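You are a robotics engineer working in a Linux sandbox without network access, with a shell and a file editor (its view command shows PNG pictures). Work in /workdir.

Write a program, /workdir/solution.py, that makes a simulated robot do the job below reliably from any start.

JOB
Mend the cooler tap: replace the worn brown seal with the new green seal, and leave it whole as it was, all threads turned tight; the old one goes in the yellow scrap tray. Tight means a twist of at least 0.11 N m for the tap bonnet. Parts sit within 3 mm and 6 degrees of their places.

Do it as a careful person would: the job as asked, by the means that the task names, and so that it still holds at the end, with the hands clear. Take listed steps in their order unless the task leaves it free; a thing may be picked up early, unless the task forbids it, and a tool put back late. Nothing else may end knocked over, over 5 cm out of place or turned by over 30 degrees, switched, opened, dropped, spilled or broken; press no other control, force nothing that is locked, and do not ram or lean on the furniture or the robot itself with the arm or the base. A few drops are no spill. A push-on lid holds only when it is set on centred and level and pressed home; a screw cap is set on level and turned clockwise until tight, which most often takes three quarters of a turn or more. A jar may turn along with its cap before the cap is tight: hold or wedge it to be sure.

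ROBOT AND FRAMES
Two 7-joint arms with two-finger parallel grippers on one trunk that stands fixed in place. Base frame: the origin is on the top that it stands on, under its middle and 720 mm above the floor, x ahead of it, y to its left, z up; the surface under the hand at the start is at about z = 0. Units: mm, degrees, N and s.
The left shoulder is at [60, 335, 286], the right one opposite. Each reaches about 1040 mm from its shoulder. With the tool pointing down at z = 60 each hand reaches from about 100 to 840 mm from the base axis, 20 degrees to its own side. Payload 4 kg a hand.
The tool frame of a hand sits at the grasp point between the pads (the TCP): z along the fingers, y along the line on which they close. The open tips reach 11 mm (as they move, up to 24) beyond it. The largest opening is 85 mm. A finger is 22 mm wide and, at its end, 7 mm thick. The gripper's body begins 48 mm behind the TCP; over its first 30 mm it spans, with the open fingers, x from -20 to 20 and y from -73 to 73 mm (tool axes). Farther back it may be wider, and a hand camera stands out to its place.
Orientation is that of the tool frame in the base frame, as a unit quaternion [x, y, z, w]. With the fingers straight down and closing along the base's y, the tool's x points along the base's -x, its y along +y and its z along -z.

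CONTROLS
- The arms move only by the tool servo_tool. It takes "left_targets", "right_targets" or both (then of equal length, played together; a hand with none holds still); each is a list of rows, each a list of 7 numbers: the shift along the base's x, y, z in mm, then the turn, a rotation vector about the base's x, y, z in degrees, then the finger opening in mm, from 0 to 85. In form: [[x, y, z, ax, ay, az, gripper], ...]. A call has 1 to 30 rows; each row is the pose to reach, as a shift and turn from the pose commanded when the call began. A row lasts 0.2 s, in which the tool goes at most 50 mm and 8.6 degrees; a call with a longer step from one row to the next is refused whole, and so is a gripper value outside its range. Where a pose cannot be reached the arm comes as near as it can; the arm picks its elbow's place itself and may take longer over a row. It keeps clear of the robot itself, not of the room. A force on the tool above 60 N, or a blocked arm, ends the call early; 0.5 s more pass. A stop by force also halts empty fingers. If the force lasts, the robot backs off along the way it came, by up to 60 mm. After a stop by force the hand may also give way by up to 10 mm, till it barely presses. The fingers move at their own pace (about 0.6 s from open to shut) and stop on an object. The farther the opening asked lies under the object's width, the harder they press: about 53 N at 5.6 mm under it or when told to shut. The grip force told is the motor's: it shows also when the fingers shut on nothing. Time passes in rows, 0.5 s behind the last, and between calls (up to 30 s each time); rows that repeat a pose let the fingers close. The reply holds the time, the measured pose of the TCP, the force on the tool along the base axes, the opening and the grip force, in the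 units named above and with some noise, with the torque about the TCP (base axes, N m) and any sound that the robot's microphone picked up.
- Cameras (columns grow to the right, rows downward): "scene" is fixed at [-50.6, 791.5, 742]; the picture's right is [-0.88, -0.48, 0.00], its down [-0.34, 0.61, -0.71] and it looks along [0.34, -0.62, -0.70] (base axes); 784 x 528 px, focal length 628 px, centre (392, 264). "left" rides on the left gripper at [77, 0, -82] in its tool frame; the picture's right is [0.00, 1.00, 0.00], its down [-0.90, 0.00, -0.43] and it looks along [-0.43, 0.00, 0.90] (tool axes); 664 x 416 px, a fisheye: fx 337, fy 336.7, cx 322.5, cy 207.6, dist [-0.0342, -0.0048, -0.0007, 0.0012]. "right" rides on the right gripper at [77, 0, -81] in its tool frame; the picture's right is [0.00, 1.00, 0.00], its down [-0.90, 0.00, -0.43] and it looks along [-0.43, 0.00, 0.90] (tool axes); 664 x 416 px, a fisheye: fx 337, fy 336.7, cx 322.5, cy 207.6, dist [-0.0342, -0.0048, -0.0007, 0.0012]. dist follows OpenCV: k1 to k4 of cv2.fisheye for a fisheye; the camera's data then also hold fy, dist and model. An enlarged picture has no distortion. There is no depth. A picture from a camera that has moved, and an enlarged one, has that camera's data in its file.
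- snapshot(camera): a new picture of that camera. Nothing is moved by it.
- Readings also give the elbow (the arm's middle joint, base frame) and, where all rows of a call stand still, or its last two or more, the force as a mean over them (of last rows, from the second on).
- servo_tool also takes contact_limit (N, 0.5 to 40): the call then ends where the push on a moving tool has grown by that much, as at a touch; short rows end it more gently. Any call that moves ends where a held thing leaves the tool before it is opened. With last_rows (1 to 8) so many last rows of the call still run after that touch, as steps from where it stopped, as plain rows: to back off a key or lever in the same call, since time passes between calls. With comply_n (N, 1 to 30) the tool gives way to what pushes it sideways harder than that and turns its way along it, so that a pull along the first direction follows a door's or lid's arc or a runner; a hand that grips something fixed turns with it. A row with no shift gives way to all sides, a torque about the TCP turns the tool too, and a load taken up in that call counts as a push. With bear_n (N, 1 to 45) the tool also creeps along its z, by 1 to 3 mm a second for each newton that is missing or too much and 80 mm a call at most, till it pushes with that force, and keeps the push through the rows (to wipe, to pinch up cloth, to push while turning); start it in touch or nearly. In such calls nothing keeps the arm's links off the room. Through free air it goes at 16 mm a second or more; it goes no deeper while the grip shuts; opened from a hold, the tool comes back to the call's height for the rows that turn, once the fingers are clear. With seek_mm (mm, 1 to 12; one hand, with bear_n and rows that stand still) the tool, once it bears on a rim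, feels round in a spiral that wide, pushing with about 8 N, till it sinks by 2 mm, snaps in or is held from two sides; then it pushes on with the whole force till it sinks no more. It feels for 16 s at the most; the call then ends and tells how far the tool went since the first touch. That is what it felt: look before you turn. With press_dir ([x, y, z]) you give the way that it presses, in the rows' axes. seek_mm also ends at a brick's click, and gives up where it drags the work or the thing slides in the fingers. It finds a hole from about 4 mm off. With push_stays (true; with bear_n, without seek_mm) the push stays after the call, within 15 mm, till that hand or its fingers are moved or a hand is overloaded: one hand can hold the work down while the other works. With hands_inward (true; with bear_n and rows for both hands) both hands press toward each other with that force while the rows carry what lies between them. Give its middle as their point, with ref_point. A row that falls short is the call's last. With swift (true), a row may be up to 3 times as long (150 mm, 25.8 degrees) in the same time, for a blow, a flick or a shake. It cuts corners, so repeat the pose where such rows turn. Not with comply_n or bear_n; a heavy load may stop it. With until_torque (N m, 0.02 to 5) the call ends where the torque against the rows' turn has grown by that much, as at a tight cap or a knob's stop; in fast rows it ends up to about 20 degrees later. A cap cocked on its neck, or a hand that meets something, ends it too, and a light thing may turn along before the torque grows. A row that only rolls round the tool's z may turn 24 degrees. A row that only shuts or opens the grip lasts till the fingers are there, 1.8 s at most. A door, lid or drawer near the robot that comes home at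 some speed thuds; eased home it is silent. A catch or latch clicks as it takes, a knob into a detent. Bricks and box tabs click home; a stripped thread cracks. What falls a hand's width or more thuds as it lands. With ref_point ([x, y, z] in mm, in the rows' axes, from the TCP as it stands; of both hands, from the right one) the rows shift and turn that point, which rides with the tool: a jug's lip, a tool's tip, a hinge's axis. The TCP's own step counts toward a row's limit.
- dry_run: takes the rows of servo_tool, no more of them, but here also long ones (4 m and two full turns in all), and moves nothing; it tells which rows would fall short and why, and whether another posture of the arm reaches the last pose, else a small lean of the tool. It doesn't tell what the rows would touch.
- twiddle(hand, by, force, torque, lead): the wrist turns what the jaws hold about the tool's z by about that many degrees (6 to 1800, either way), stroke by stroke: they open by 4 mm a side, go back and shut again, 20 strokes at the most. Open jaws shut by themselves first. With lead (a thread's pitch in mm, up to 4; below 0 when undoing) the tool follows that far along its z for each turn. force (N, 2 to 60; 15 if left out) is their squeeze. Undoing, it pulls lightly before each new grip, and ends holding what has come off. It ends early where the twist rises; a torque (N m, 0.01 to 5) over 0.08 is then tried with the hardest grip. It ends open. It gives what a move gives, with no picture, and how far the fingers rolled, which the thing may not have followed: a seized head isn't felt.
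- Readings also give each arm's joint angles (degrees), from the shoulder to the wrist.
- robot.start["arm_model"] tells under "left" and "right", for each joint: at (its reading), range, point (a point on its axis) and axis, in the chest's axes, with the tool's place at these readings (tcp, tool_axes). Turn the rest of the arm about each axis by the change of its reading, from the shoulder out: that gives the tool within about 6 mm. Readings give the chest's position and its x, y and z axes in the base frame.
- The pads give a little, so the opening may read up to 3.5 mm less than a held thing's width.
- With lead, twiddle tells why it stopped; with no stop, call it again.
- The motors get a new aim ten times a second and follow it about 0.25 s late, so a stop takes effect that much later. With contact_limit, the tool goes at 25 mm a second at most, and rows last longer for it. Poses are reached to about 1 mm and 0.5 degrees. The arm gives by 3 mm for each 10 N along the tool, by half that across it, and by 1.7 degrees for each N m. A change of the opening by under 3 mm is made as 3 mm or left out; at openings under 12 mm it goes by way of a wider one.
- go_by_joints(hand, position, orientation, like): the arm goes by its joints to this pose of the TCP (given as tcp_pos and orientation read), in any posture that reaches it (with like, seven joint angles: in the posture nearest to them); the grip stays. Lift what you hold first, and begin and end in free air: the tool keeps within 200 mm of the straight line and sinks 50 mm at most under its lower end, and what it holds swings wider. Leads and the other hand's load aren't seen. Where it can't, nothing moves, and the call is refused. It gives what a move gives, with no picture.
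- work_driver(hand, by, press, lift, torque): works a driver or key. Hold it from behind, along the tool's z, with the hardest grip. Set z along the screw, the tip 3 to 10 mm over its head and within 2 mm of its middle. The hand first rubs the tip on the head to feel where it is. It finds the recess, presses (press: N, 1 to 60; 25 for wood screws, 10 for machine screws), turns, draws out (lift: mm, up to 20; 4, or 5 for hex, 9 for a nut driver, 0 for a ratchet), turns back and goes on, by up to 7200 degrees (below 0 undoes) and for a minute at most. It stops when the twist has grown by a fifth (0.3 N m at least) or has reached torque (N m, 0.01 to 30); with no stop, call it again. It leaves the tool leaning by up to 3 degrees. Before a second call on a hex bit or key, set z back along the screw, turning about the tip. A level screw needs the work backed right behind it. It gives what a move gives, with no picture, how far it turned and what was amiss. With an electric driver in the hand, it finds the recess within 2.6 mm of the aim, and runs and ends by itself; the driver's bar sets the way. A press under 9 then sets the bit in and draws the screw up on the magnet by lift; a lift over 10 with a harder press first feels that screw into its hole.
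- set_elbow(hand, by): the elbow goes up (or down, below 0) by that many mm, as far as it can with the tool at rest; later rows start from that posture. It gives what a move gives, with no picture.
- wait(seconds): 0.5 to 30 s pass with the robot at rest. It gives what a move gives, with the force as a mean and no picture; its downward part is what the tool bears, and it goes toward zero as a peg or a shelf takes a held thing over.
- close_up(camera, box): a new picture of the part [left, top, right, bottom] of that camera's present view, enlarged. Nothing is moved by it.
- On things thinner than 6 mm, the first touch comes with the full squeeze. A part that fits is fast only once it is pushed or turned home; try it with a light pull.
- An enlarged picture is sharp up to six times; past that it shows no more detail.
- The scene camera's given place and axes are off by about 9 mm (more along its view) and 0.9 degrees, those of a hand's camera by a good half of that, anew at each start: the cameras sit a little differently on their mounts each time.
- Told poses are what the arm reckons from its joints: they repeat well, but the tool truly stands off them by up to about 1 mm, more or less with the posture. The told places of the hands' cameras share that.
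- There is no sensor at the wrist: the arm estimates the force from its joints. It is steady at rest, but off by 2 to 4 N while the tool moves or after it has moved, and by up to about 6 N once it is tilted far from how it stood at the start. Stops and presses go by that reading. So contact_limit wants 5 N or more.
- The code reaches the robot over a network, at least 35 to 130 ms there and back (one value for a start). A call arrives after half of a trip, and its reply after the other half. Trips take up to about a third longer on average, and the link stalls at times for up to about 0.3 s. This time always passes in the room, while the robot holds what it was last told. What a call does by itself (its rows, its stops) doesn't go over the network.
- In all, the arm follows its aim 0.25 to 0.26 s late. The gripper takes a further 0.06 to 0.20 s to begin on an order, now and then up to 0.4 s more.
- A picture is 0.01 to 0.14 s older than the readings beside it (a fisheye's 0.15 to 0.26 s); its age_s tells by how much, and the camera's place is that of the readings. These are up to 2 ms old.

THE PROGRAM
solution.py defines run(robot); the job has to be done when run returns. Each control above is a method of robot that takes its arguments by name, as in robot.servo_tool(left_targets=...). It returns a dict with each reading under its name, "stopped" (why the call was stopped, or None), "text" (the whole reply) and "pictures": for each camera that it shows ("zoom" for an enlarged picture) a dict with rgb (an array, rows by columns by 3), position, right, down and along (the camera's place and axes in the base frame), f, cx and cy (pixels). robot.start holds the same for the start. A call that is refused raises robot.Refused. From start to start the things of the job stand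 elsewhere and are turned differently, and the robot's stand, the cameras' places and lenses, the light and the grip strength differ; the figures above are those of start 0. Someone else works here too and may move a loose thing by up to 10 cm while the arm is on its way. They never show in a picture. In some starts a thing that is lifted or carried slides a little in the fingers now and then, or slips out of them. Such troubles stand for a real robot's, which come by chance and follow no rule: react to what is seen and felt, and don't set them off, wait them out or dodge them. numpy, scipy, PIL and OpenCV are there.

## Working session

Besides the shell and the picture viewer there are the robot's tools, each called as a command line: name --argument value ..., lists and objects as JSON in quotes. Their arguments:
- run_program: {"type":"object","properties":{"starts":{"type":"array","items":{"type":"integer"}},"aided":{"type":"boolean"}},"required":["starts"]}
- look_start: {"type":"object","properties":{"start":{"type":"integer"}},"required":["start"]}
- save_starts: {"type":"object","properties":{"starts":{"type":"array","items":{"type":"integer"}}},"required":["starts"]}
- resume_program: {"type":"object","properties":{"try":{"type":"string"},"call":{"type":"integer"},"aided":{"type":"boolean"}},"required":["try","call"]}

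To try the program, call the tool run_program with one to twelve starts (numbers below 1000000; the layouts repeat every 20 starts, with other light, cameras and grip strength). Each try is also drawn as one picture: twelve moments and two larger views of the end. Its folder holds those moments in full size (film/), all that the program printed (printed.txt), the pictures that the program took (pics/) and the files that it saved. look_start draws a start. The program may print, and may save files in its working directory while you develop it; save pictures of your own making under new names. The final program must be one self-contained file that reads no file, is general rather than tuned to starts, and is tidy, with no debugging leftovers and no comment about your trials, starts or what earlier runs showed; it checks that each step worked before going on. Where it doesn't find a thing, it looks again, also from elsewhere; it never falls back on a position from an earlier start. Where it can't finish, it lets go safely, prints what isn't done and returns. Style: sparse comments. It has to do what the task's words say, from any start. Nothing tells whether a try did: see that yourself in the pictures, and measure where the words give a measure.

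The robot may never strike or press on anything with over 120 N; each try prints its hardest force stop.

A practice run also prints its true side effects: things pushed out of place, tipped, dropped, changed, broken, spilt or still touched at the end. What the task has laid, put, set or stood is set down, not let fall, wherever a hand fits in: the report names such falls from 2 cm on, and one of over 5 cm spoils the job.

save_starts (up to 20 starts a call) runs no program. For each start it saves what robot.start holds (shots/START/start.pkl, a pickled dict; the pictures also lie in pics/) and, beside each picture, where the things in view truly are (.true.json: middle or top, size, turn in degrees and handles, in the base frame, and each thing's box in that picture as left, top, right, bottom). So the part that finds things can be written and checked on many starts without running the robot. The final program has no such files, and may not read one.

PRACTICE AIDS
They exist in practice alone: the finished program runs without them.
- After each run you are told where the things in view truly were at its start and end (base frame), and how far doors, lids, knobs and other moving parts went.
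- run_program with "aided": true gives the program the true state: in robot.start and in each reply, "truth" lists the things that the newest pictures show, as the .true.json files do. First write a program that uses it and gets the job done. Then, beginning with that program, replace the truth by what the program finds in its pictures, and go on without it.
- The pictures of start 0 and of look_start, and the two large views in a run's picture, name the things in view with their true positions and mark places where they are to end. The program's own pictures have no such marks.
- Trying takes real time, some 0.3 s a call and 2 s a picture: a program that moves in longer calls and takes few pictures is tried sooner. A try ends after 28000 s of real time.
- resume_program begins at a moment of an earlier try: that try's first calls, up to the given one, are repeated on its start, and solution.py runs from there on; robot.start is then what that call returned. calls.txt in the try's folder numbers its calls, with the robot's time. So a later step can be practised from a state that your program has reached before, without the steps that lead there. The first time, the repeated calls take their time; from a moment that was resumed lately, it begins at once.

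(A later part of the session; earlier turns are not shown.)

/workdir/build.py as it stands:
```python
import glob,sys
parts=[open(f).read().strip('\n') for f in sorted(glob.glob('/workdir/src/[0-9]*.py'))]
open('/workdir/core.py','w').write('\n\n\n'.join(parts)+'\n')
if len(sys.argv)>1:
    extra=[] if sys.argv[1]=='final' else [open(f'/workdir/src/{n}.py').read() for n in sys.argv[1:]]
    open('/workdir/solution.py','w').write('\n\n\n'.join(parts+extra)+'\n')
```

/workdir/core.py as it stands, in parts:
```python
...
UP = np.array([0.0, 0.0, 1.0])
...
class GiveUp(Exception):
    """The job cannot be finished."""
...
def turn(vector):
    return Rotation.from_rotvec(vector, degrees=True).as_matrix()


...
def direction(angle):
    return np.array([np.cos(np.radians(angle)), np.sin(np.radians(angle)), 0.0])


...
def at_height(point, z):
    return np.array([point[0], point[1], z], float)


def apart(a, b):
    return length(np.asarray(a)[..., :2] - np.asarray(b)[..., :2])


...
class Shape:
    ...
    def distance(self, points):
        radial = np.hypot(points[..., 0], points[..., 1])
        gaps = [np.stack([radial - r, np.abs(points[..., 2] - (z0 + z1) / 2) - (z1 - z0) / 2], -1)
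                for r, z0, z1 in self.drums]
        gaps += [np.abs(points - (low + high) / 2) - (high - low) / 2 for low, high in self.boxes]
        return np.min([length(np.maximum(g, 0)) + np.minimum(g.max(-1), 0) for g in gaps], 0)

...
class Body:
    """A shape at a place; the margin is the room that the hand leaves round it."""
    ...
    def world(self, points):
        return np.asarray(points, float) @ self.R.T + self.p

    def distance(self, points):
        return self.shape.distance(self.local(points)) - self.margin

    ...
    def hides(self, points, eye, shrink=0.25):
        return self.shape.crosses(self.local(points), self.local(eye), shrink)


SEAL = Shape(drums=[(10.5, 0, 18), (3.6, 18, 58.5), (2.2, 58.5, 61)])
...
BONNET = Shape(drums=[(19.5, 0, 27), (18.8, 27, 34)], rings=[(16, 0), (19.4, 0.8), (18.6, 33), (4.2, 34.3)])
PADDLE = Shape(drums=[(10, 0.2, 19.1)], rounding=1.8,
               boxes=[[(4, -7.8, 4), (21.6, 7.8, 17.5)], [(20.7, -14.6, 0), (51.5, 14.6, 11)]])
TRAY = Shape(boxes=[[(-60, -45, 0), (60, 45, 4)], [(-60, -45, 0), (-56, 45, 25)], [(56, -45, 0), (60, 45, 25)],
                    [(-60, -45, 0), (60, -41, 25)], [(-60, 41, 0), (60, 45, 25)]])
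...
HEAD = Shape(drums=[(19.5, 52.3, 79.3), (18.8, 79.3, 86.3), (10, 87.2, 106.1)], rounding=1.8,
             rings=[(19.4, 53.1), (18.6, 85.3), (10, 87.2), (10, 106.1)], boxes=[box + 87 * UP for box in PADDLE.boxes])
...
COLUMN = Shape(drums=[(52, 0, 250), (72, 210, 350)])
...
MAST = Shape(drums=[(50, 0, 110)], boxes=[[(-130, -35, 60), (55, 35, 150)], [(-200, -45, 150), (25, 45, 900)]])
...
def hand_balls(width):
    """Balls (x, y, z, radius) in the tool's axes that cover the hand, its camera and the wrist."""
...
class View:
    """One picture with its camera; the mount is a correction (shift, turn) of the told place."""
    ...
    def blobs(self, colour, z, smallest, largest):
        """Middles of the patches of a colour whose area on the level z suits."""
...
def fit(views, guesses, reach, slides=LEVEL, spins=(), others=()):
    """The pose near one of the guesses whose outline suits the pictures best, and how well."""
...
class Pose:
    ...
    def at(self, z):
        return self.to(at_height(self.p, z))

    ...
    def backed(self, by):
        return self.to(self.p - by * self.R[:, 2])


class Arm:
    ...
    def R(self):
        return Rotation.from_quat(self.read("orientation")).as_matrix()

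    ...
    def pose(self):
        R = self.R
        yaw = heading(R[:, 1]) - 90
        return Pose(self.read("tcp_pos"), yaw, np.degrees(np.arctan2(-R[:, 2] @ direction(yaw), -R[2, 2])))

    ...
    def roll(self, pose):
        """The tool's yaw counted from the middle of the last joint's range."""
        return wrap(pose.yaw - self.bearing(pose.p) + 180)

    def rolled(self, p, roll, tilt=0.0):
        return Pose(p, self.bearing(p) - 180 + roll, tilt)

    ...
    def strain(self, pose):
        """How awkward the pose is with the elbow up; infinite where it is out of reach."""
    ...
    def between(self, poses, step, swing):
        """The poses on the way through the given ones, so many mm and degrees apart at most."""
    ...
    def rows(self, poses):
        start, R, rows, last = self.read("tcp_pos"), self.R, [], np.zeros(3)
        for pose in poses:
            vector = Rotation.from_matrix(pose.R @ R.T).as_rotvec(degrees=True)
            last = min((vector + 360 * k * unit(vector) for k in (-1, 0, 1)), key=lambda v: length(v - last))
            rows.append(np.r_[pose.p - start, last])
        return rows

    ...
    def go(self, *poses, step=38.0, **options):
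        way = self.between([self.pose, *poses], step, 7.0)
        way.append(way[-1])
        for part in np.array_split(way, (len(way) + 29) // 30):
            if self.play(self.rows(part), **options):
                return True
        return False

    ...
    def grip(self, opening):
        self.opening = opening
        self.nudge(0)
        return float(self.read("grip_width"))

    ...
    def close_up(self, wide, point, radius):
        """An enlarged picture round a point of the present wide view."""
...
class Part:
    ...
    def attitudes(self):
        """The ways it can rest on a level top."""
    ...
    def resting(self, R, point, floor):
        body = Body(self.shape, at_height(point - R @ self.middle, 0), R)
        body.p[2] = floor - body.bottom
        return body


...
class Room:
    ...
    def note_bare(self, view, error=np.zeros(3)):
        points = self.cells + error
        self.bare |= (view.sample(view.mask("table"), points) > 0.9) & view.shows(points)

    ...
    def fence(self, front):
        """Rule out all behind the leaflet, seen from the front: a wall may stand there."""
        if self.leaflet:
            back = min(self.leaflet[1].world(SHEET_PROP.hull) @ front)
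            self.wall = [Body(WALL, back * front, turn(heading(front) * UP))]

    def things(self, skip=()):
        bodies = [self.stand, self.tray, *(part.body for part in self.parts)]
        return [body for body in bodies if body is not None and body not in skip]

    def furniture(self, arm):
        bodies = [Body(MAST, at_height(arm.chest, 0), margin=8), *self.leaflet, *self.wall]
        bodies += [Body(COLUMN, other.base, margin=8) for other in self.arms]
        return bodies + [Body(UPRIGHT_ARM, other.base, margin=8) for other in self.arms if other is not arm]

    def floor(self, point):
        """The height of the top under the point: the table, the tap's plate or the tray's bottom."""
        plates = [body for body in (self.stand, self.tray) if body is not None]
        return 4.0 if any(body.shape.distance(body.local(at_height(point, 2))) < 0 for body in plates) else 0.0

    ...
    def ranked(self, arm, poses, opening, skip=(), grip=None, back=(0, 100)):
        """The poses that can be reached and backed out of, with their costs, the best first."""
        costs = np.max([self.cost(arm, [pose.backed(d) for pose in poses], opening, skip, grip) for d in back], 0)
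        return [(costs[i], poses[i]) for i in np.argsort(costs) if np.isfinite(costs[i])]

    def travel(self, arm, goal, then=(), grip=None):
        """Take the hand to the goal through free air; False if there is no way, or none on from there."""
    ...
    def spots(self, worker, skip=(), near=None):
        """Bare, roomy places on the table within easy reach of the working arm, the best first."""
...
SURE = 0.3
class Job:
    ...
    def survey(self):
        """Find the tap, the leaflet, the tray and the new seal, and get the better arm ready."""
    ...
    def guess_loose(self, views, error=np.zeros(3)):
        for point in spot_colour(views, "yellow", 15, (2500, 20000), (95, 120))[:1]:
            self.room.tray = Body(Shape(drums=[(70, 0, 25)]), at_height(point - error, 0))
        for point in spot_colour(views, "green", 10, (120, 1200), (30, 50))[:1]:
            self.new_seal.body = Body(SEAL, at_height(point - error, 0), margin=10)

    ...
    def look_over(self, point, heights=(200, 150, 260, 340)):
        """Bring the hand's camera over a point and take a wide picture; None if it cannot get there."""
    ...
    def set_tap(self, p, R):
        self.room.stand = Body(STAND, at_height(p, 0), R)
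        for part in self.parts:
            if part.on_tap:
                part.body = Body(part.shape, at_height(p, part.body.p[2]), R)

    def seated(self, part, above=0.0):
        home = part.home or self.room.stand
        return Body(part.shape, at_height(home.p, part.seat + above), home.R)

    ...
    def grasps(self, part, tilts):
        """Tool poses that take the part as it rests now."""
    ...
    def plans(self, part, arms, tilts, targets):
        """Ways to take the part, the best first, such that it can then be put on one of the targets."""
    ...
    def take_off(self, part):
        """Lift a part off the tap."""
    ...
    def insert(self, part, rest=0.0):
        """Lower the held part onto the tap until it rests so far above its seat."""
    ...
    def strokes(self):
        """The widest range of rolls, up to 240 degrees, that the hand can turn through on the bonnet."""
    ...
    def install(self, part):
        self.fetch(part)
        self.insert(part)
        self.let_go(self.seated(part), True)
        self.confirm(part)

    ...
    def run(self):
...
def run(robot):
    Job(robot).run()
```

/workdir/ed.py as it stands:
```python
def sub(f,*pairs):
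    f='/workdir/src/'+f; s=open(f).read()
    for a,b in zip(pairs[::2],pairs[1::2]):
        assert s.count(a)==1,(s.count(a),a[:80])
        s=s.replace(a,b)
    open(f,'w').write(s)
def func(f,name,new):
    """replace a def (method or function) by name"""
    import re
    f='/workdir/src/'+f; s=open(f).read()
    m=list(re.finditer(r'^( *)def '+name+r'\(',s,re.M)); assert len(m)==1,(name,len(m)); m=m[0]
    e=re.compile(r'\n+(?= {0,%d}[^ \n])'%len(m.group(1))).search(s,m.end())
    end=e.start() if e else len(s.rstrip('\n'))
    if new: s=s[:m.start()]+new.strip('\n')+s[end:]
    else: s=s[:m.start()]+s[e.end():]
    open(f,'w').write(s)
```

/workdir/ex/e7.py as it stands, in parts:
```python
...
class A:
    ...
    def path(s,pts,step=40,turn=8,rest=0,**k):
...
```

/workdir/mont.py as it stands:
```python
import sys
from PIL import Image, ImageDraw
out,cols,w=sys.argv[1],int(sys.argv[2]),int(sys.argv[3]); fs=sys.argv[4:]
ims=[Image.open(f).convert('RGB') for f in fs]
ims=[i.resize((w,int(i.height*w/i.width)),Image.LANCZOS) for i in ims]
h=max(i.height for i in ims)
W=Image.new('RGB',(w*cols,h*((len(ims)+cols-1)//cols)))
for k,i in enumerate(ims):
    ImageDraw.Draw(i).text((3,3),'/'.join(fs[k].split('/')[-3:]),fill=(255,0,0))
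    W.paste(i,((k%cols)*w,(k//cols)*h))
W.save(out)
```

View /workdir/runs/014_start9/film.png

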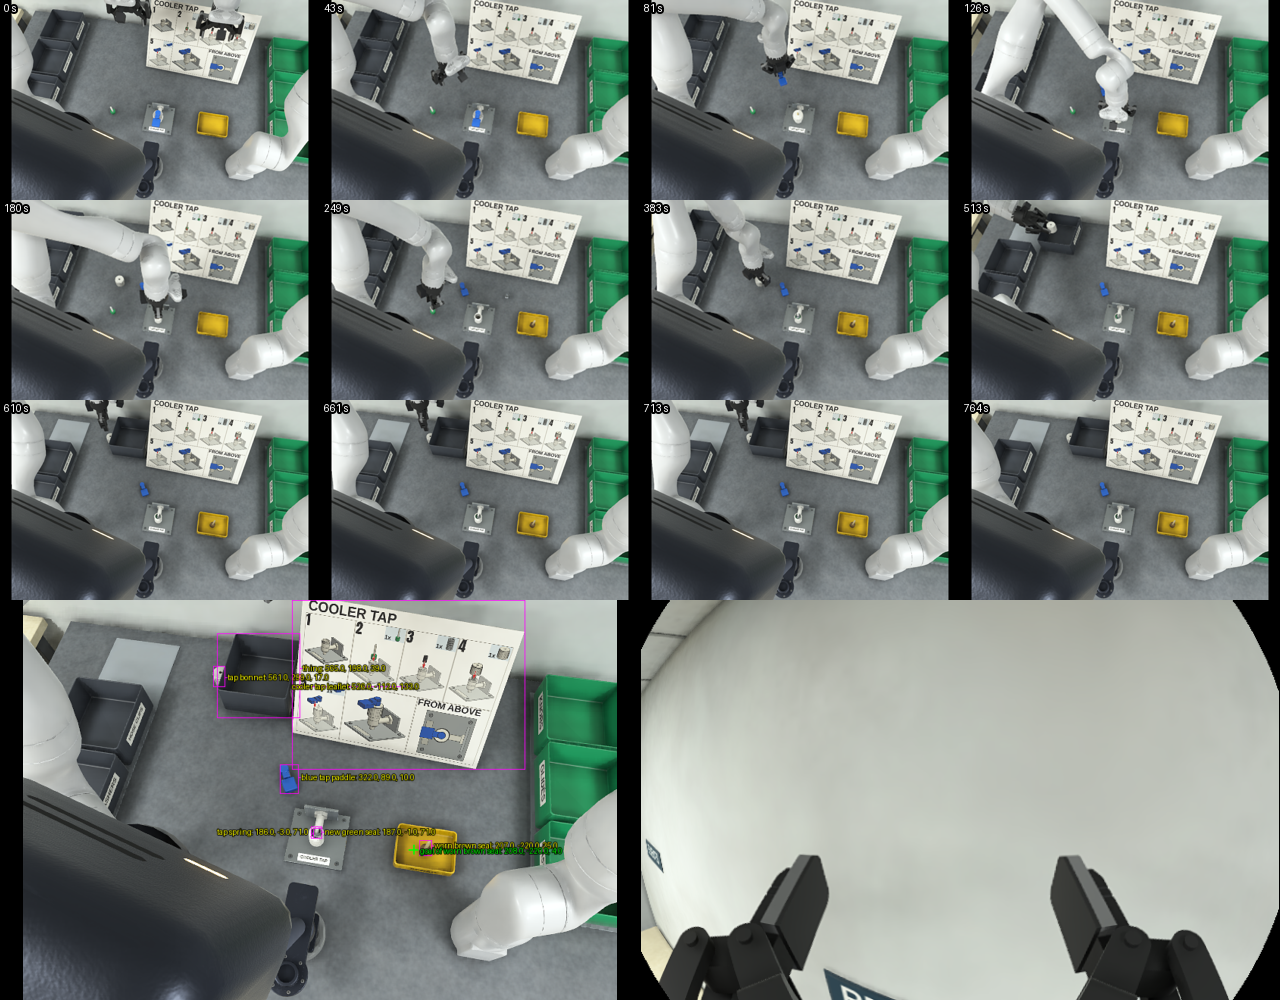

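```bash
cd /workdir && python3 - <<'EOF'
import json,glob
for s in range(20):
    seen={}
    for f in glob.glob(f'shots/{s}/pics/*.true.json'):
        d=json.load(open(f)); d=d if isinstance(d,list) else d.get('things',d)
        for t in d:
            if 'centre' in t: seen[(t['name'],tuple(t['centre']))]=t
    tap=[t for (n,_),t in seen.items() if n=='tap bonnet'][0]['centre']
    print(s,tap,[( [round(a-b) for a,b in zip(t['centre'][:2],tap)],t['size'],t['yaw']) for (n,_),t in seen.items() if n=='thing'])
EOF
ls runs/014_start9/pics | awk -F_ '$1>=270 && $1<=335' | grep png; awk '/done: put the new seal/,/done: put the spring/' runs/014_start9/printed.txt | cut -c1-200
```

```text
0 [238.0, 300.0, 69.0] [([191, -521], [169.0, 159.0, 79.0], 180.0), ([190, 521], [169.0, 162.0, 78.0], 180.0)]
1 [188.0, 0.0, 69.0] [([191, -521], [169.0, 159.0, 79.0], 180.0)]
2 [350.0, -62.0, 69.0] []
3 [350.0, -62.0, 69.0] []
4 [238.0, 300.0, 69.0] [([190, 521], [169.0, 162.0, 78.0], 180.0), ([368, 522], [169.0, 161.0, 79.0], 180.0), ([191, -521], [169.0, 159.0, 79.0], 180.0)]
5 [288.0, 300.0, 69.0] [([191, -521], [169.0, 159.0, 79.0], 180.0)]
6 [288.0, 300.0, 69.0] [([191, -521], [169.0, 159.0, 79.0], 180.0), ([190, 521], [169.0, 162.0, 78.0], 180.0)]
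7 [238.0, -350.0, 69.0] [([368, 522], [169.0, 161.0, 79.0], -180.0), ([190, 521], [169.0, 162.0, 78.0], 180.0)]
8 [288.0, 300.0, 69.0] [([191, -521], [169.0, 159.0, 79.0], 180.0)]
9 [188.0, 0.0, 69.0] [([191, -521], [169.0, 159.0, 79.0], 180.0)]
10 [288.0, -200.0, 69.0] [([191, -521], [169.0, 159.0, 79.0], 180.0), ([367, -519], [169.0, 160.0, 80.0], 180.0)]
11 [350.0, -62.0, 69.0] []
12 [350.0, -62.0, 69.0] [([521, 191], [169.0, 159.0, 79.0], -90.0)]
13 [350.0, -62.0, 69.0] []
14 [238.0, 300.0, 69.0] [([191, -521], [169.0, 159.0, 79.0], 180.0), ([190, 521], [169.0, 162.0, 78.0], 180.0), ([367, -519], [169.0, 160.0, 80.0], 180.0)]
15 [288.0, 300.0, 69.0] [([191, -521], [169.0, 159.0, 79.0], 180.0), ([367, -519], [169.0, 160.0, 80.0], 180.0)]
16 [350.0, -62.0, 69.0] []
17 [188.0, 0.0, 69.0] [([191, -521], [169.0, 159.0, 79.0], 180.0)]
18 [350.0, -62.0, 69.0] []
19 [288.0, 300.0, 69.0] [([191, -521], [169.0, 159.0, 79.0], 180.0)]
271_left.png
272_zoom.png
277_left.png
278_zoom.png
281_left.png
282_zoom.png
307_left.png
308_zoom.png
313_left.png
314_zoom.png
317_left.png
318_zoom.png
done: put the new seal in
[  320 #228] fit recognise SPRING p [ 321.5 -101.4    0. ] yaw -0.4 up 1.0 score 0.52 err [ 0.5  0.6 -0. ] -84.0 0 cpu 0.4 log 13
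[  322 #229] MOVED tap spring [321.0, -102.0, 12.0] [345.0, -165.0, 12.0] tilt 0 yaw -84.0
[  323 #232] fit recognise SPRING p [ 309.  -103.4    7.5] yaw 58.8 up 0.0 score 0.02 err [-29.8  71.9  -4.5] -84.0 0 cpu 0.5 log 14
[  328 #239] fit recognise SPRING p [ 345.3 -163.8    0. ] yaw 2.0 up 1.0 score 0.66 err [ 0.3  1.2 -0. ] -84.0 0 cpu 0.4 log 15
[  328 #239] search ['spring'] -> None [ 320.6 -101.6  219.7] -1 0
[  332 #245] fit recognise SPRING p [ 345.3 -164.2    0. ] yaw -4.0 up 1.0 score 0.5 err [ 0.3  0.8 -0. ] -84.0 0 cpu 0.5 log 16
[  335 #249] fit recognise SPRING p [ 345.6 -164.2    0. ] yaw -4.2 up 1.0 score 0.53 err [ 0.6  0.8 -0. ] -84.0 0 cpu 0.5 log 17
[  347 #256] pick ['spring', '', ''] -> True [ 345.4 -164.   134.3] 0 0
[  363 #266] servo_tool {'contact_limit': 7} left [188.2, 0.8, 89.1] F [0.8, 0.7, -1.2] Tz 0.05 w 14.0 [ 60  27 -12 121  10  33  -3] stopped in row 24 (left hand): TOUCH  
[  363 #266] insert ['spring'] -> [188.    1.   91.8] [188.2   0.8  89.1] -7 0
[  369 #273] fit on_axis SPRING p [188.4   1.   57.5] yaw -179.4 up 1.0 score 0.51 err [ 0.4  1.  -0.5] -98.0 0 cpu 0.3 log 18
done: put the spring in
```

```bash
cd /workdir && python3 mont.py m0.png 5 392 $(for s in 0 1 2 3 5 7 9 10 11 12 13 14 16 18 19; do echo shots/$s/pics/000_scene.png; done)
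```

```text
(no output)
```

View /workdir/m0.png

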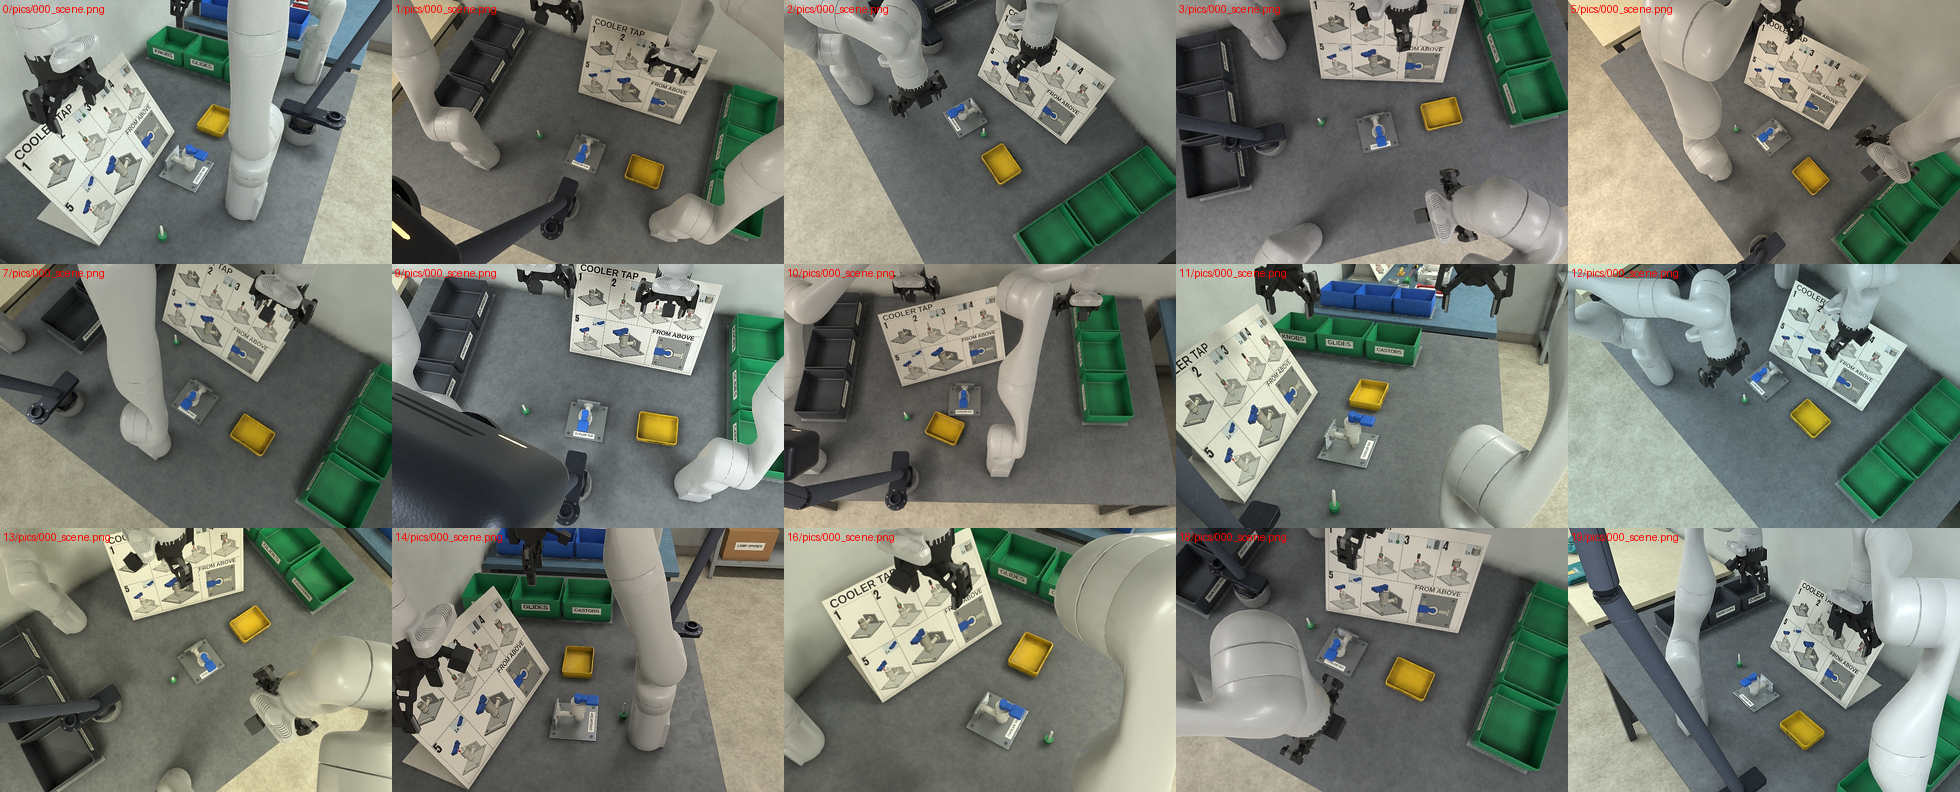

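```bash
cd /workdir && nproc
cat > ex/sim.py <<'EOF'
"""offline kinematic harness: planning only"""
import sys,pickle,json,glob,time,copy,io,contextlib; sys.path.insert(0,'/workdir')
import core
from core import *
np.set_printoptions(suppress=True,precision=1,linewidth=200)
class Refused(Exception): pass
class Fake:
    Refused=Refused
    def __init__(s,n):
        s.start=pickle.load(open(f'/workdir/shots/{n}/start.pkl','rb')); s.r={k:v for k,v in s.start.items() if k not in('pictures','arm_model')}; s.r['stopped']=None; s.r['text']=''
        s.T={}
        for f in glob.glob(f'/workdir/shots/{n}/pics/*.true.json'):
            d=json.load(open(f)); d=d if isinstance(d,list) else d.get('things',d)
            for t in d:
                if 'centre' in t: s.T[t['name']]=t
        for h in('left','right'): s.r[h+'_joint angles']=[0]*7
        s.rows=0
    def servo_tool(s,**a):
        h='left' if 'left_targets' in a else 'right'; rows=np.array(a[h+'_targets']); r=rows[-1]; s.rows+=len(rows)+3
        assert len(rows)<=30
        s.r=dict(s.r); s.r[h+'_tcp_pos']=list(np.array(s.r[h+'_tcp_pos'])+r[:3])
        s.r[h+'_orientation']=(Rotation.from_rotvec(r[3:6],degrees=True)*Rotation.from_quat(s.r[h+'_orientation'])).as_quat()
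        s.r[h+'_grip_width']=r[6] if r[6] else s.width
        return s.r
    def go_by_joints(s,hand,position,orientation,like):
        s.r=dict(s.r); s.r[hand+'_tcp_pos']=position; s.r[hand+'_orientation']=orientation; return s.r
    def dry_run(s,**a): return {}
    def wait(s,**a): return s.r
Arm.snapshot=lambda s:'view'
class Sim(Job):
    def __init__(s,n):
        super().__init__(Fake(n)); s.n=n; s.moves=[]; s.true={}
    def scene(s): return View(s.robot.start['pictures']['scene'])
    def calibrate(s,arm):
        arm.mount=np.zeros(6)
        for spot in s.room.spots(arm)[:1]: s.see(spot,200)
    def see(s,point,r):
        room=s.room; tap=np.array(s.robot.T['tap bonnet']['centre'])*[1,1,0]; R=turn((s.robot.T['blue tap paddle']['yaw']-90)*UP); L=(room.cells-tap)@R
        ok=(apart(room.cells,point)<r)&(np.abs(L[...,1])<430)&(L[...,0]<350)&(L[...,0]>-450)
        for b in room.things()+[Body(COLUMN,a.base) for a in s.arms]+[Body(MAST,at_height(s.arms[0].chest,0))]: ok&=b.distance(room.cells+3*UP)>8
        for b in room.leaflet: ok&=(b.distance(room.cells+3*UP)>0)&~b.hides(room.cells,at_height(point,300))
        room.bare|=ok
    def find_tap(s,rough,views):
        T=s.robot.T; p=np.array(T['tap bonnet']['centre'])*[1,1,0]; R=turn((T['blue tap paddle']['yaw']-90)*UP)
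        assert s.look_over(rough,(210,250))
        s.adopt_tap(Body(HEAD,p,R),rough,views)
        t=T['new green seal']; s.new_seal.body=Body(SEAL,at_height(t['centre'],0))
        t=T['yellow scrap tray']; s.true_tray=Body(TRAY,at_height(t['centre'],0),turn(t['yaw']*UP))
        s.see(p,250)
    def find_tray(s):
        if not s.look_over(s.true_tray.p,(190,250)): raise GiveUp('tray unseen')
        s.room.tray=s.true_tray
    def recognise(s,part,wide,point,reach): return s.true.get(part) or part.body
    def search(s,part):
        part.body=s.true[part]; s.look_over(part.body.p,(220,280)); s.see(part.body.p,200)
    def is_bare(s,spot): return True
    def lower(s,pose,beyond): s.arm.go(pose); return 0
    def close_on(s,part,pose,*a,**k):
        s.arm.go(pose); s.robot.width=getattr(pose,'width',None) or part.width; s.arm.grip(0); s.true.pop(part,None); s.moves.append(('pick',part.name,s.arm.name,pose.p.round(),round(s.arm.roll(pose)),round(pose.tilt)))
    def let_go(s,body,on_tap=False):
        part=s.held.part
        if not on_tap: body=max((part.resting(R,body.world(part.middle),s.room.floor(body.p)) for R in part.attitudes()),key=lambda b:np.trace(b.R.T@body.R) if part.shape is PADDLE else b.R[:,2]@body.R[:,2])
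        s.moves.append(('put',body.p.round(),round(body.R[2,2],1),round(s.arm.pose.tilt))); super().let_go(body,on_tap); s.true[part]=body
    def measure_axis(s,*a,**k): return True
    def on_axis(s,part): return s.seated(part)
    def unscrew(s): s.strokes(); s.take_off(s.bonnet)
    def screw_on(s): s.install(s.bonnet)
    def press_paddle(s): s.install(s.paddle)
    def attempt(s,step): return step()
def nominal(n):
    j=Sim(n); t=time.time(); out=io.StringIO()
    with contextlib.redirect_stdout(out):
        try: j.run()
        except Trouble as e: print('Stopped TROUBLE',e)
    return n,j.worker.name,[l for l in out.getvalue().split('\n') if l.startswith('Stopped')],j.moves,round(time.time()-t)
if __name__=='__main__':
    from multiprocessing import Pool
    for n,w,stop,moves,t in Pool(8).imap(nominal,[int(a) for a in sys.argv[1:]] or range(20)):
        print(n,w,stop or 'ok',f'{t}s',len(moves),[(m[1][:2].astype(int).tolist(),m[3]) for m in moves if m[0]=='put' and m[1][2]<30][:9],[m[2][0]+str(m[-1]) for m in moves if m[0]=='pick' and (m[-1] or m[2]!=w)][:6])
EOF
python3 - <<'EOF'
from ed import *
J='70_job.py'
func(J,'find_tap','''
    def find_tap(self, rough, views):
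        for heights in ((210, 250), (300, 340), (170,)):
            wide = self.look_over(rough, heights)
            for blob in sorted(wide.blobs("blue", 97, 300, 4000) if wide else [], key=lambda b: apart(b, rough))[:2]:
                guesses = [Body(HEAD, at_height(blob - 22 * direction(a), 0), turn(a * UP)) for a in range(0, 360, 6)]
                head, score = fit([self.arm.close_up(wide, blob, 70)], guesses, 14, spins=[UP])
                if score > SURE and apart(blob, rough) < 90:
                    self.adopt_tap(head, rough, views)
                    self.room.note_bare(wide)
                    return
        raise GiveUp("the tap could not be made out from close by")

    def adopt_tap(self, head, rough, views):
        """Correct all that the scene camera showed by its error at the tap."""
        self.scene_error = at_height(rough - head.world([22, 0, 0]), 0)
        self.set_tap(head.p, head.R)
        for body in self.room.leaflet:
            body.p -= self.scene_error
        self.room.fence(head.R[:, 0])
        self.guess_loose(views, self.scene_error)
        self.room.bare[:] = False
        for view in views:
            self.room.note_bare(view, self.scene_error)
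        for part in self.parts[:4]:
            part.on_tap, part.body = True, self.seated(part)
''')
EOF
python3 build.py && time OMP_NUM_THREADS=1 python3 ex/sim.py
```

```text
2
0 right ok 12s 18 [([139, 162], 0), ([400, -20], 0), ([480, 20], 0), ([258, 80], 0), ([400, 80], -15)] ['l-15']
1 right ok 11s 18 [([300, 160], 0), ([280, 260], 0), ([340, -100], 0), ([340, -200], 0), ([208, -220], -15)] ['r-15']
2 right ok 6s 16 [([360, -200], 0), ([480, -180], 0), ([200, -60], 0), ([570, -42], 0)] []
3 right ok 7s 16 [([360, -200], 0), ([480, -180], 0), ([200, -60], 0), ([570, -42], 0)] []
4 right ['Stopped: there is no room to put the spring down. Not done: take the spring out, scrap the worn seal, put the new seal in, put the spring in, screw the bonnet tight, press the paddle on.'] 7s 5 [([139, 162], 0), ([400, -20], 0)] []
5 right ok 14s 18 [([179, 162], 0), ([460, 20], 0), ([200, -40], 0), ([308, 80], 0), ([380, -40], 15)] ['r15']
6 right ok 12s 18 [([159, 162], 0), ([420, -40], 0), ([220, -40], 0), ([308, 80], 0), ([180, 60], 15)] ['r15']
7 left ok 25s 18 [([240, -200], 0), ([320, -200], 0), ([100, -180], 0), ([380, -280], 0), ([258, -570], 0)] ['r0']
8 right ok 8s 18 [([179, 162], 0), ([460, 0], 0), ([220, -40], 0), ([308, 80], 0), ([200, 60], -15)] ['r-15']
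9 left ok 10s 18 [([341, 198], 0), ([340, 20], 0), ([340, -100], 0), ([208, -220], 0), ([380, 300], -15)] ['l-15']multiprocessing.pool.RemoteTraceback: 
"""
Traceback (most recent call last):
  File "/workdir/ex/sim.py", line 73, in nominal
    try: j.run()
         ~~~~~^^
  File "/workdir/core.py", line 1548, in run
    self.attempt(step)
    ~~~~~~~~~~~~^^^^^^
  File "/workdir/ex/sim.py", line 69, in attempt
    def attempt(s,step): return step()
                                ~~~~^^
  File "/workdir/core.py", line 904, in survey
    self.find_tap(rough, views)
    ~~~~~~~~~~~~~^^^^^^^^^^^^^^
  File "/workdir/ex/sim.py", line 48, in find_tap
    t=T['yellow scrap tray']; s.true_tray=Body(TRAY,at_height(t['centre'],0),turn(t['yaw']*UP))
      ~^^^^^^^^^^^^^^^^^^^^^
KeyError: 'yellow scrap tray'
"""

The above exception was the direct cause of the following exception:

Traceback (most recent call last):
  File "/workdir/ex/sim.py", line 78, in <module>
    for n,w,stop,moves,t in Pool(8).imap(nominal,[int(a) for a in sys.argv[1:]] or range(20)):
                            ~~~~~~~~~~~~^^^^^^^^^^^^^^^^^^^^^^^^^^^^^^^^^^^^^^^^^^^^^^^^^^^^^
KeyError: 'yellow scrap tray'

real	0m25.516s
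user	0m47.531s
sys	0m2.227s
```

```bash
cd /workdir && sed -i "s|t=T\['yellow scrap tray'\]; s.true_tray=.*|t=T.get('yellow scrap tray') or dict(centre=[183,-132],yaw=67); s.true_tray=Body(TRAY,at_height(t['centre'],0),turn(t['yaw']*UP))|" ex/sim.py && cat > ex/t7.py <<'EOF'
from sim import *
j=Sim(7); j.survey()
for p in j.parts: p.on_tap=False; p.body=None
j.paddle.body=Body(PADDLE,[280,-200,0],turn(180*UP)); j.bonnet.body=Body(BONNET,[60,-141,0]); j.room.tray=j.true_tray
j.spring.body=j.seated(j.spring); j.new_seal.body=j.seated(j.new_seal)
j.arm.go(j.arm.rolled(np.array([237.8,-348.5,150]),1))
arm=j.arm
for cost,pose in j.room.ranked(arm,j.grasps(j.bonnet,[0]),60,[j.bonnet.body]): print(round(cost,1),round(arm.roll(pose)))
pl=j.plans(j.bonnet,[arm],[0],None); print(len(pl))
arm.opening=60
for a,p in pl[:6]: print(j.room.travel(a,p.backed(100),then=[p]))
EOF
cd ex && python3 t7.py
```

```text
3.0 60
3.8 75
5.0 -90
5.0 90
5.9 -60
7.8 -105
7.9 -75
8.0 -45
8.0 45
11.9 105
18.9 120
24.3 135
27.8 -30
27.9 30
28.0 -120
39.6 150
16
False
False
False
False
False
False
```

```bash
cd /workdir/ex && cat >> t7.py <<'EOF'
start=arm.pose; goal=pl[0][1].backed(100)
for route in ([start.at(150),goal.at(150)],[start.at(250),goal.at(250)]):
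    poses=[start]+arm.between([start]+route[(route[0].p[2]==150):]+[goal],15,8)
    c=j.room.cost(arm,poses,60,leaving=True)
    for p,k in zip(poses,c):
        balls=hand_balls(60); pts=p.p+balls[:,:3]@p.R.T
        print(p.p,round(arm.roll(p)),round(k,1),round(arm.strain(p),1),[round((b.distance(pts)-balls[:,3]).min()) for b in j.room.things()+j.room.furniture(arm)])
EOF
python3 t7.py | tail -62
```

```text
3.0 60
3.8 75
5.0 -90
5.0 90
5.9 -60
7.8 -105
7.9 -75
8.0 -45
8.0 45
11.9 105
18.9 120
24.3 135
27.8 -30
27.9 30
28.0 -120
39.6 150
16
False
False
False
False
False
FalseTraceback (most recent call last):
  File "/workdir/ex/t7.py", line 14, in <module>
    poses=[start]+arm.between([start]+route[(route[0].p[2]==150):]+[goal],15,8)
                                      ~~~~~^^^^^^^^^^^^^^^^^^^^^^^
TypeError: slice indices must be integers or None or have an __index__ method
```

```bash
cd /workdir/ex && sed -i 's/route\[(route\[0\].p\[2\]==150):\]/route[int(route[0].p[2]<151):]/' t7.py && python3 t7.py | tail -n +24 | head -60
```

```text
[ 237.8 -348.5  150. ] 1 0.0 15.7 [66, 176, 162, 249, 53, 40, 317, 181, 191, 321, 575, 30, 28]
[ 228.4 -337.6  150. ] 4 10.3 12.7 [66, 184, 155, 237, 51, 37, 302, 190, 200, 331, 562, 20, 20]
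[ 219.1 -326.7  150. ] 7 36.6 9.7 [66, 193, 148, 226, 52, 39, 288, 199, 210, 341, 550, 10, 13]
[ 209.7 -315.7  150. ] 10 47.9 6.8 [69, 202, 142, 214, 56, 45, 274, 208, 220, 351, 537, 1, 8]
[ 200.4 -304.8  150. ] 13 inf 3.9 [74, 211, 135, 203, 64, 55, 259, 218, 231, 360, 524, -8, 4]
[ 191.  -293.9  150. ] 17 inf 1.0 [81, 221, 130, 192, 73, 67, 245, 227, 241, 368, 511, -16, -3]
[ 181.7 -283.   150. ] 20 inf 1.0 [90, 231, 127, 181, 84, 79, 231, 236, 249, 376, 499, -22, -9]
[ 172.3 -272.1  150. ] 23 inf 1.1 [101, 242, 126, 170, 97, 93, 217, 245, 256, 382, 486, -27, -13]
[ 162.9 -261.1  150. ] 26 inf 1.3 [113, 250, 126, 160, 110, 107, 202, 254, 262, 389, 474, -30, -15]
[ 153.6 -250.2  150. ] 29 inf 1.4 [125, 259, 127, 150, 124, 115, 188, 263, 269, 395, 462, -31, -16]
[ 144.2 -239.3  150. ] 32 inf 1.6 [138, 268, 129, 141, 136, 120, 174, 271, 276, 402, 449, -29, -18]
[ 134.9 -228.4  150. ] 35 inf 1.8 [147, 278, 133, 130, 141, 127, 160, 277, 283, 409, 435, -26, -19]
[ 125.5 -217.4  150. ] 38 inf 1.9 [153, 288, 138, 121, 148, 134, 145, 284, 290, 416, 420, -20, -18]
[ 116.1 -206.5  150. ] 41 inf 2.1 [161, 298, 143, 112, 155, 143, 131, 291, 297, 423, 406, -13, -16]
[ 106.8 -195.6  150. ] 44 inf 2.2 [169, 309, 150, 106, 164, 152, 117, 298, 304, 431, 392, -5, -12]
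[  97.4 -184.7  150. ] 48 inf 2.4 [177, 320, 157, 100, 173, 162, 103, 305, 312, 438, 378, 4, -7]
[  88.1 -173.8  150. ] 51 39.1 2.5 [187, 332, 166, 97, 183, 173, 89, 312, 319, 446, 364, 13, 0]
[  78.7 -162.8  150. ] 54 23.2 2.7 [196, 344, 175, 95, 194, 185, 75, 319, 327, 453, 351, 21, 8]
[  69.4 -151.9  150. ] 57 10.6 2.8 [206, 356, 186, 95, 205, 197, 62, 326, 335, 461, 338, 30, 17]
[  60. -141.  150.] 60 3.0 3.0 [217, 368, 197, 96, 217, 209, 48, 334, 343, 469, 325, 40, 27]
[  60. -141.  150.] 60 3.0 3.0 [217, 368, 197, 96, 217, 209, 48, 334, 343, 469, 325, 40, 27]
[  60. -141.  140.] 60 3.0 3.0 [211, 363, 191, 86, 210, 204, 48, 329, 340, 469, 325, 40, 27]
[  60. -141.  130.] 60 3.0 3.0 [206, 358, 185, 76, 204, 198, 48, 325, 338, 469, 326, 40, 27]
[  60. -141.  130.] 60 3.0 3.0 [206, 358, 185, 76, 204, 198, 48, 325, 338, 469, 326, 40, 27]
[ 237.8 -348.5  150. ] 1 0.0 15.7 [66, 176, 162, 249, 53, 40, 317, 181, 191, 321, 575, 30, 28]
[ 237.8 -348.5  164.3] 1 4.2 16.5 [80, 185, 172, 255, 66, 51, 317, 188, 195, 321, 575, 30, 21]
[ 237.8 -348.5  178.6] 1 inf inf [94, 194, 183, 262, 79, 64, 317, 194, 199, 321, 575, 30, 18]
[ 237.8 -348.5  192.9] 1 inf inf [108, 204, 194, 269, 93, 77, 317, 200, 204, 321, 575, 30, 17]
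[ 237.8 -348.5  207.1] 1 inf inf [122, 215, 206, 277, 107, 90, 317, 207, 210, 321, 575, 30, 17]
[ 237.8 -348.5  221.4] 1 inf inf [137, 226, 217, 285, 121, 104, 317, 213, 216, 321, 575, 30, 17]
[ 237.8 -348.5  235.7] 1 inf inf [151, 237, 230, 294, 135, 117, 317, 220, 222, 321, 575, 30, 17]
[ 237.8 -348.5  250. ] 1 inf inf [165, 249, 242, 303, 149, 131, 317, 226, 228, 321, 575, 30, 17]
[ 237.8 -348.5  250. ] 1 inf inf [165, 249, 242, 303, 149, 131, 317, 226, 228, 321, 575, 30, 17]
[ 228.4 -337.6  250. ] 4 inf inf [165, 255, 237, 293, 148, 130, 302, 235, 237, 331, 562, 20, 7]
[ 219.1 -326.7  250. ] 7 inf 21.7 [165, 261, 232, 284, 148, 131, 288, 244, 247, 341, 550, 10, -3]
[ 209.7 -315.7  250. ] 10 inf 14.8 [166, 268, 229, 274, 150, 133, 274, 253, 256, 351, 537, 1, -12]
[ 200.4 -304.8  250. ] 13 inf 12.0 [169, 275, 226, 266, 153, 137, 259, 262, 265, 360, 524, -8, -21]
[ 191.  -293.9  250. ] 17 inf 9.2 [172, 283, 224, 257, 158, 142, 245, 271, 275, 368, 511, -16, -29]
[ 181.7 -283.   250. ] 20 inf 6.5 [177, 291, 223, 249, 163, 149, 231, 280, 284, 376, 499, -22, -35]
[ 172.3 -272.1  250. ] 23 inf 3.8 [183, 300, 222, 242, 170, 157, 217, 289, 294, 382, 486, -27, -40]
[ 162.9 -261.1  250. ] 26 inf 1.3 [189, 309, 222, 234, 178, 166, 202, 299, 304, 389, 474, -30, -43]
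[ 153.6 -250.2  250. ] 29 inf 1.4 [197, 318, 223, 228, 187, 176, 188, 308, 314, 395, 462, -31, -44]
[ 144.2 -239.3  250. ] 32 inf 1.6 [206, 327, 224, 221, 197, 187, 174, 315, 321, 402, 449, -29, -42]
[ 134.9 -228.4  250. ] 35 inf 1.8 [214, 337, 226, 215, 205, 196, 160, 322, 327, 409, 435, -26, -39]
[ 125.5 -217.4  250. ] 38 inf 1.9 [222, 347, 229, 209, 214, 206, 145, 329, 334, 416, 420, -20, -33]
[ 116.1 -206.5  250. ] 41 inf 2.1 [231, 357, 233, 204, 224, 216, 131, 335, 340, 423, 406, -13, -26]
[ 106.8 -195.6  250. ] 44 inf 2.2 [240, 367, 237, 200, 234, 226, 117, 342, 346, 431, 392, -5, -18]
[  97.4 -184.7  250. ] 48 inf 2.4 [249, 378, 242, 198, 244, 237, 103, 349, 353, 438, 378, 4, -9]
[  88.1 -173.8  250. ] 51 39.1 2.5 [259, 389, 247, 196, 254, 248, 89, 357, 360, 446, 364, 13, 0]
[  78.7 -162.8  250. ] 54 20.9 2.7 [269, 400, 254, 195, 265, 259, 75, 364, 367, 453, 351, 24, 8]
[  69.4 -151.9  250. ] 57 10.6 2.8 [279, 411, 261, 195, 276, 269, 62, 371, 374, 461, 338, 34, 17]
[  60. -141.  250.] 60 3.0 3.0 [287, 422, 269, 195, 287, 278, 48, 379, 381, 469, 325, 45, 27]
[  60. -141.  250.] 60 3.0 3.0 [287, 422, 269, 195, 287, 278, 48, 379, 381, 469, 325, 45, 27]
[  60.  -141.   236.7] 60 3.0 3.0 [276, 416, 259, 182, 279, 268, 48, 373, 375, 469, 325, 45, 27]
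[  60.  -141.   223.3] 60 3.0 3.0 [266, 410, 248, 169, 269, 258, 48, 367, 369, 469, 325, 45, 27]
[  60. -141.  210.] 60 3.0 3.0 [256, 404, 238, 155, 259, 248, 48, 361, 363, 469, 325, 44, 27]
[  60.  -141.   196.7] 60 3.0 3.0 [247, 395, 228, 142, 249, 239, 48, 355, 358, 469, 325, 41, 27]
[  60.  -141.   183.3] 60 3.0 3.0 [238, 387, 219, 129, 239, 230, 48, 349, 353, 469, 325, 40, 27]
[  60. -141.  170.] 60 3.0 3.0 [229, 380, 210, 115, 230, 221, 48, 343, 349, 469, 325, 40, 27]
[  60.  -141.   156.7] 60 3.0 3.0 [221, 372, 201, 102, 221, 213, 48, 337, 345, 469, 325, 40, 27]
```

```bash
cd /workdir && sed -n 292,326p runs/014_start9/calls.txt | tr '\n' ';'; python3 mont.py m0.png 3 600 runs/014_start9/pics/{272_zoom,307_left,308_zoom,313_left,314_zoom,318_zoom}.png
```

```text
292 391.9 s servo_tool;293 393.0 s servo_tool;294 394.2 s servo_tool;295 395.7 s servo_tool;296 396.9 s servo_tool;297 398.0 s servo_tool;298 399.2 s servo_tool;299 404.3 s servo_tool;300 405.4 s servo_tool;301 406.4 s servo_tool;302 408.6 s servo_tool;303 409.8 s servo_tool;304 411.4 s servo_tool;305 412.4 s servo_tool;306 414.1 s servo_tool;307 416.5 s set_elbow;308 416.5 s dry_run;309 421.5 s servo_tool;310 425.4 s servo_tool;311 428.8 s servo_tool;312 430.4 s servo_tool;313 434.2 s servo_tool;314 435.3 s servo_tool;315 437.1 s servo_tool;316 439.3 s set_elbow;317 439.4 s dry_run;318 442.9 s servo_tool;319 444.2 s set_elbow;320 445.0 s servo_tool;321 445.0 s snapshot;322 446.6 s servo_tool;323 449.0 s servo_tool;324 450.0 s servo_tool;325 451.9 s servo_tool;326 452.0 s dry_run;
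```

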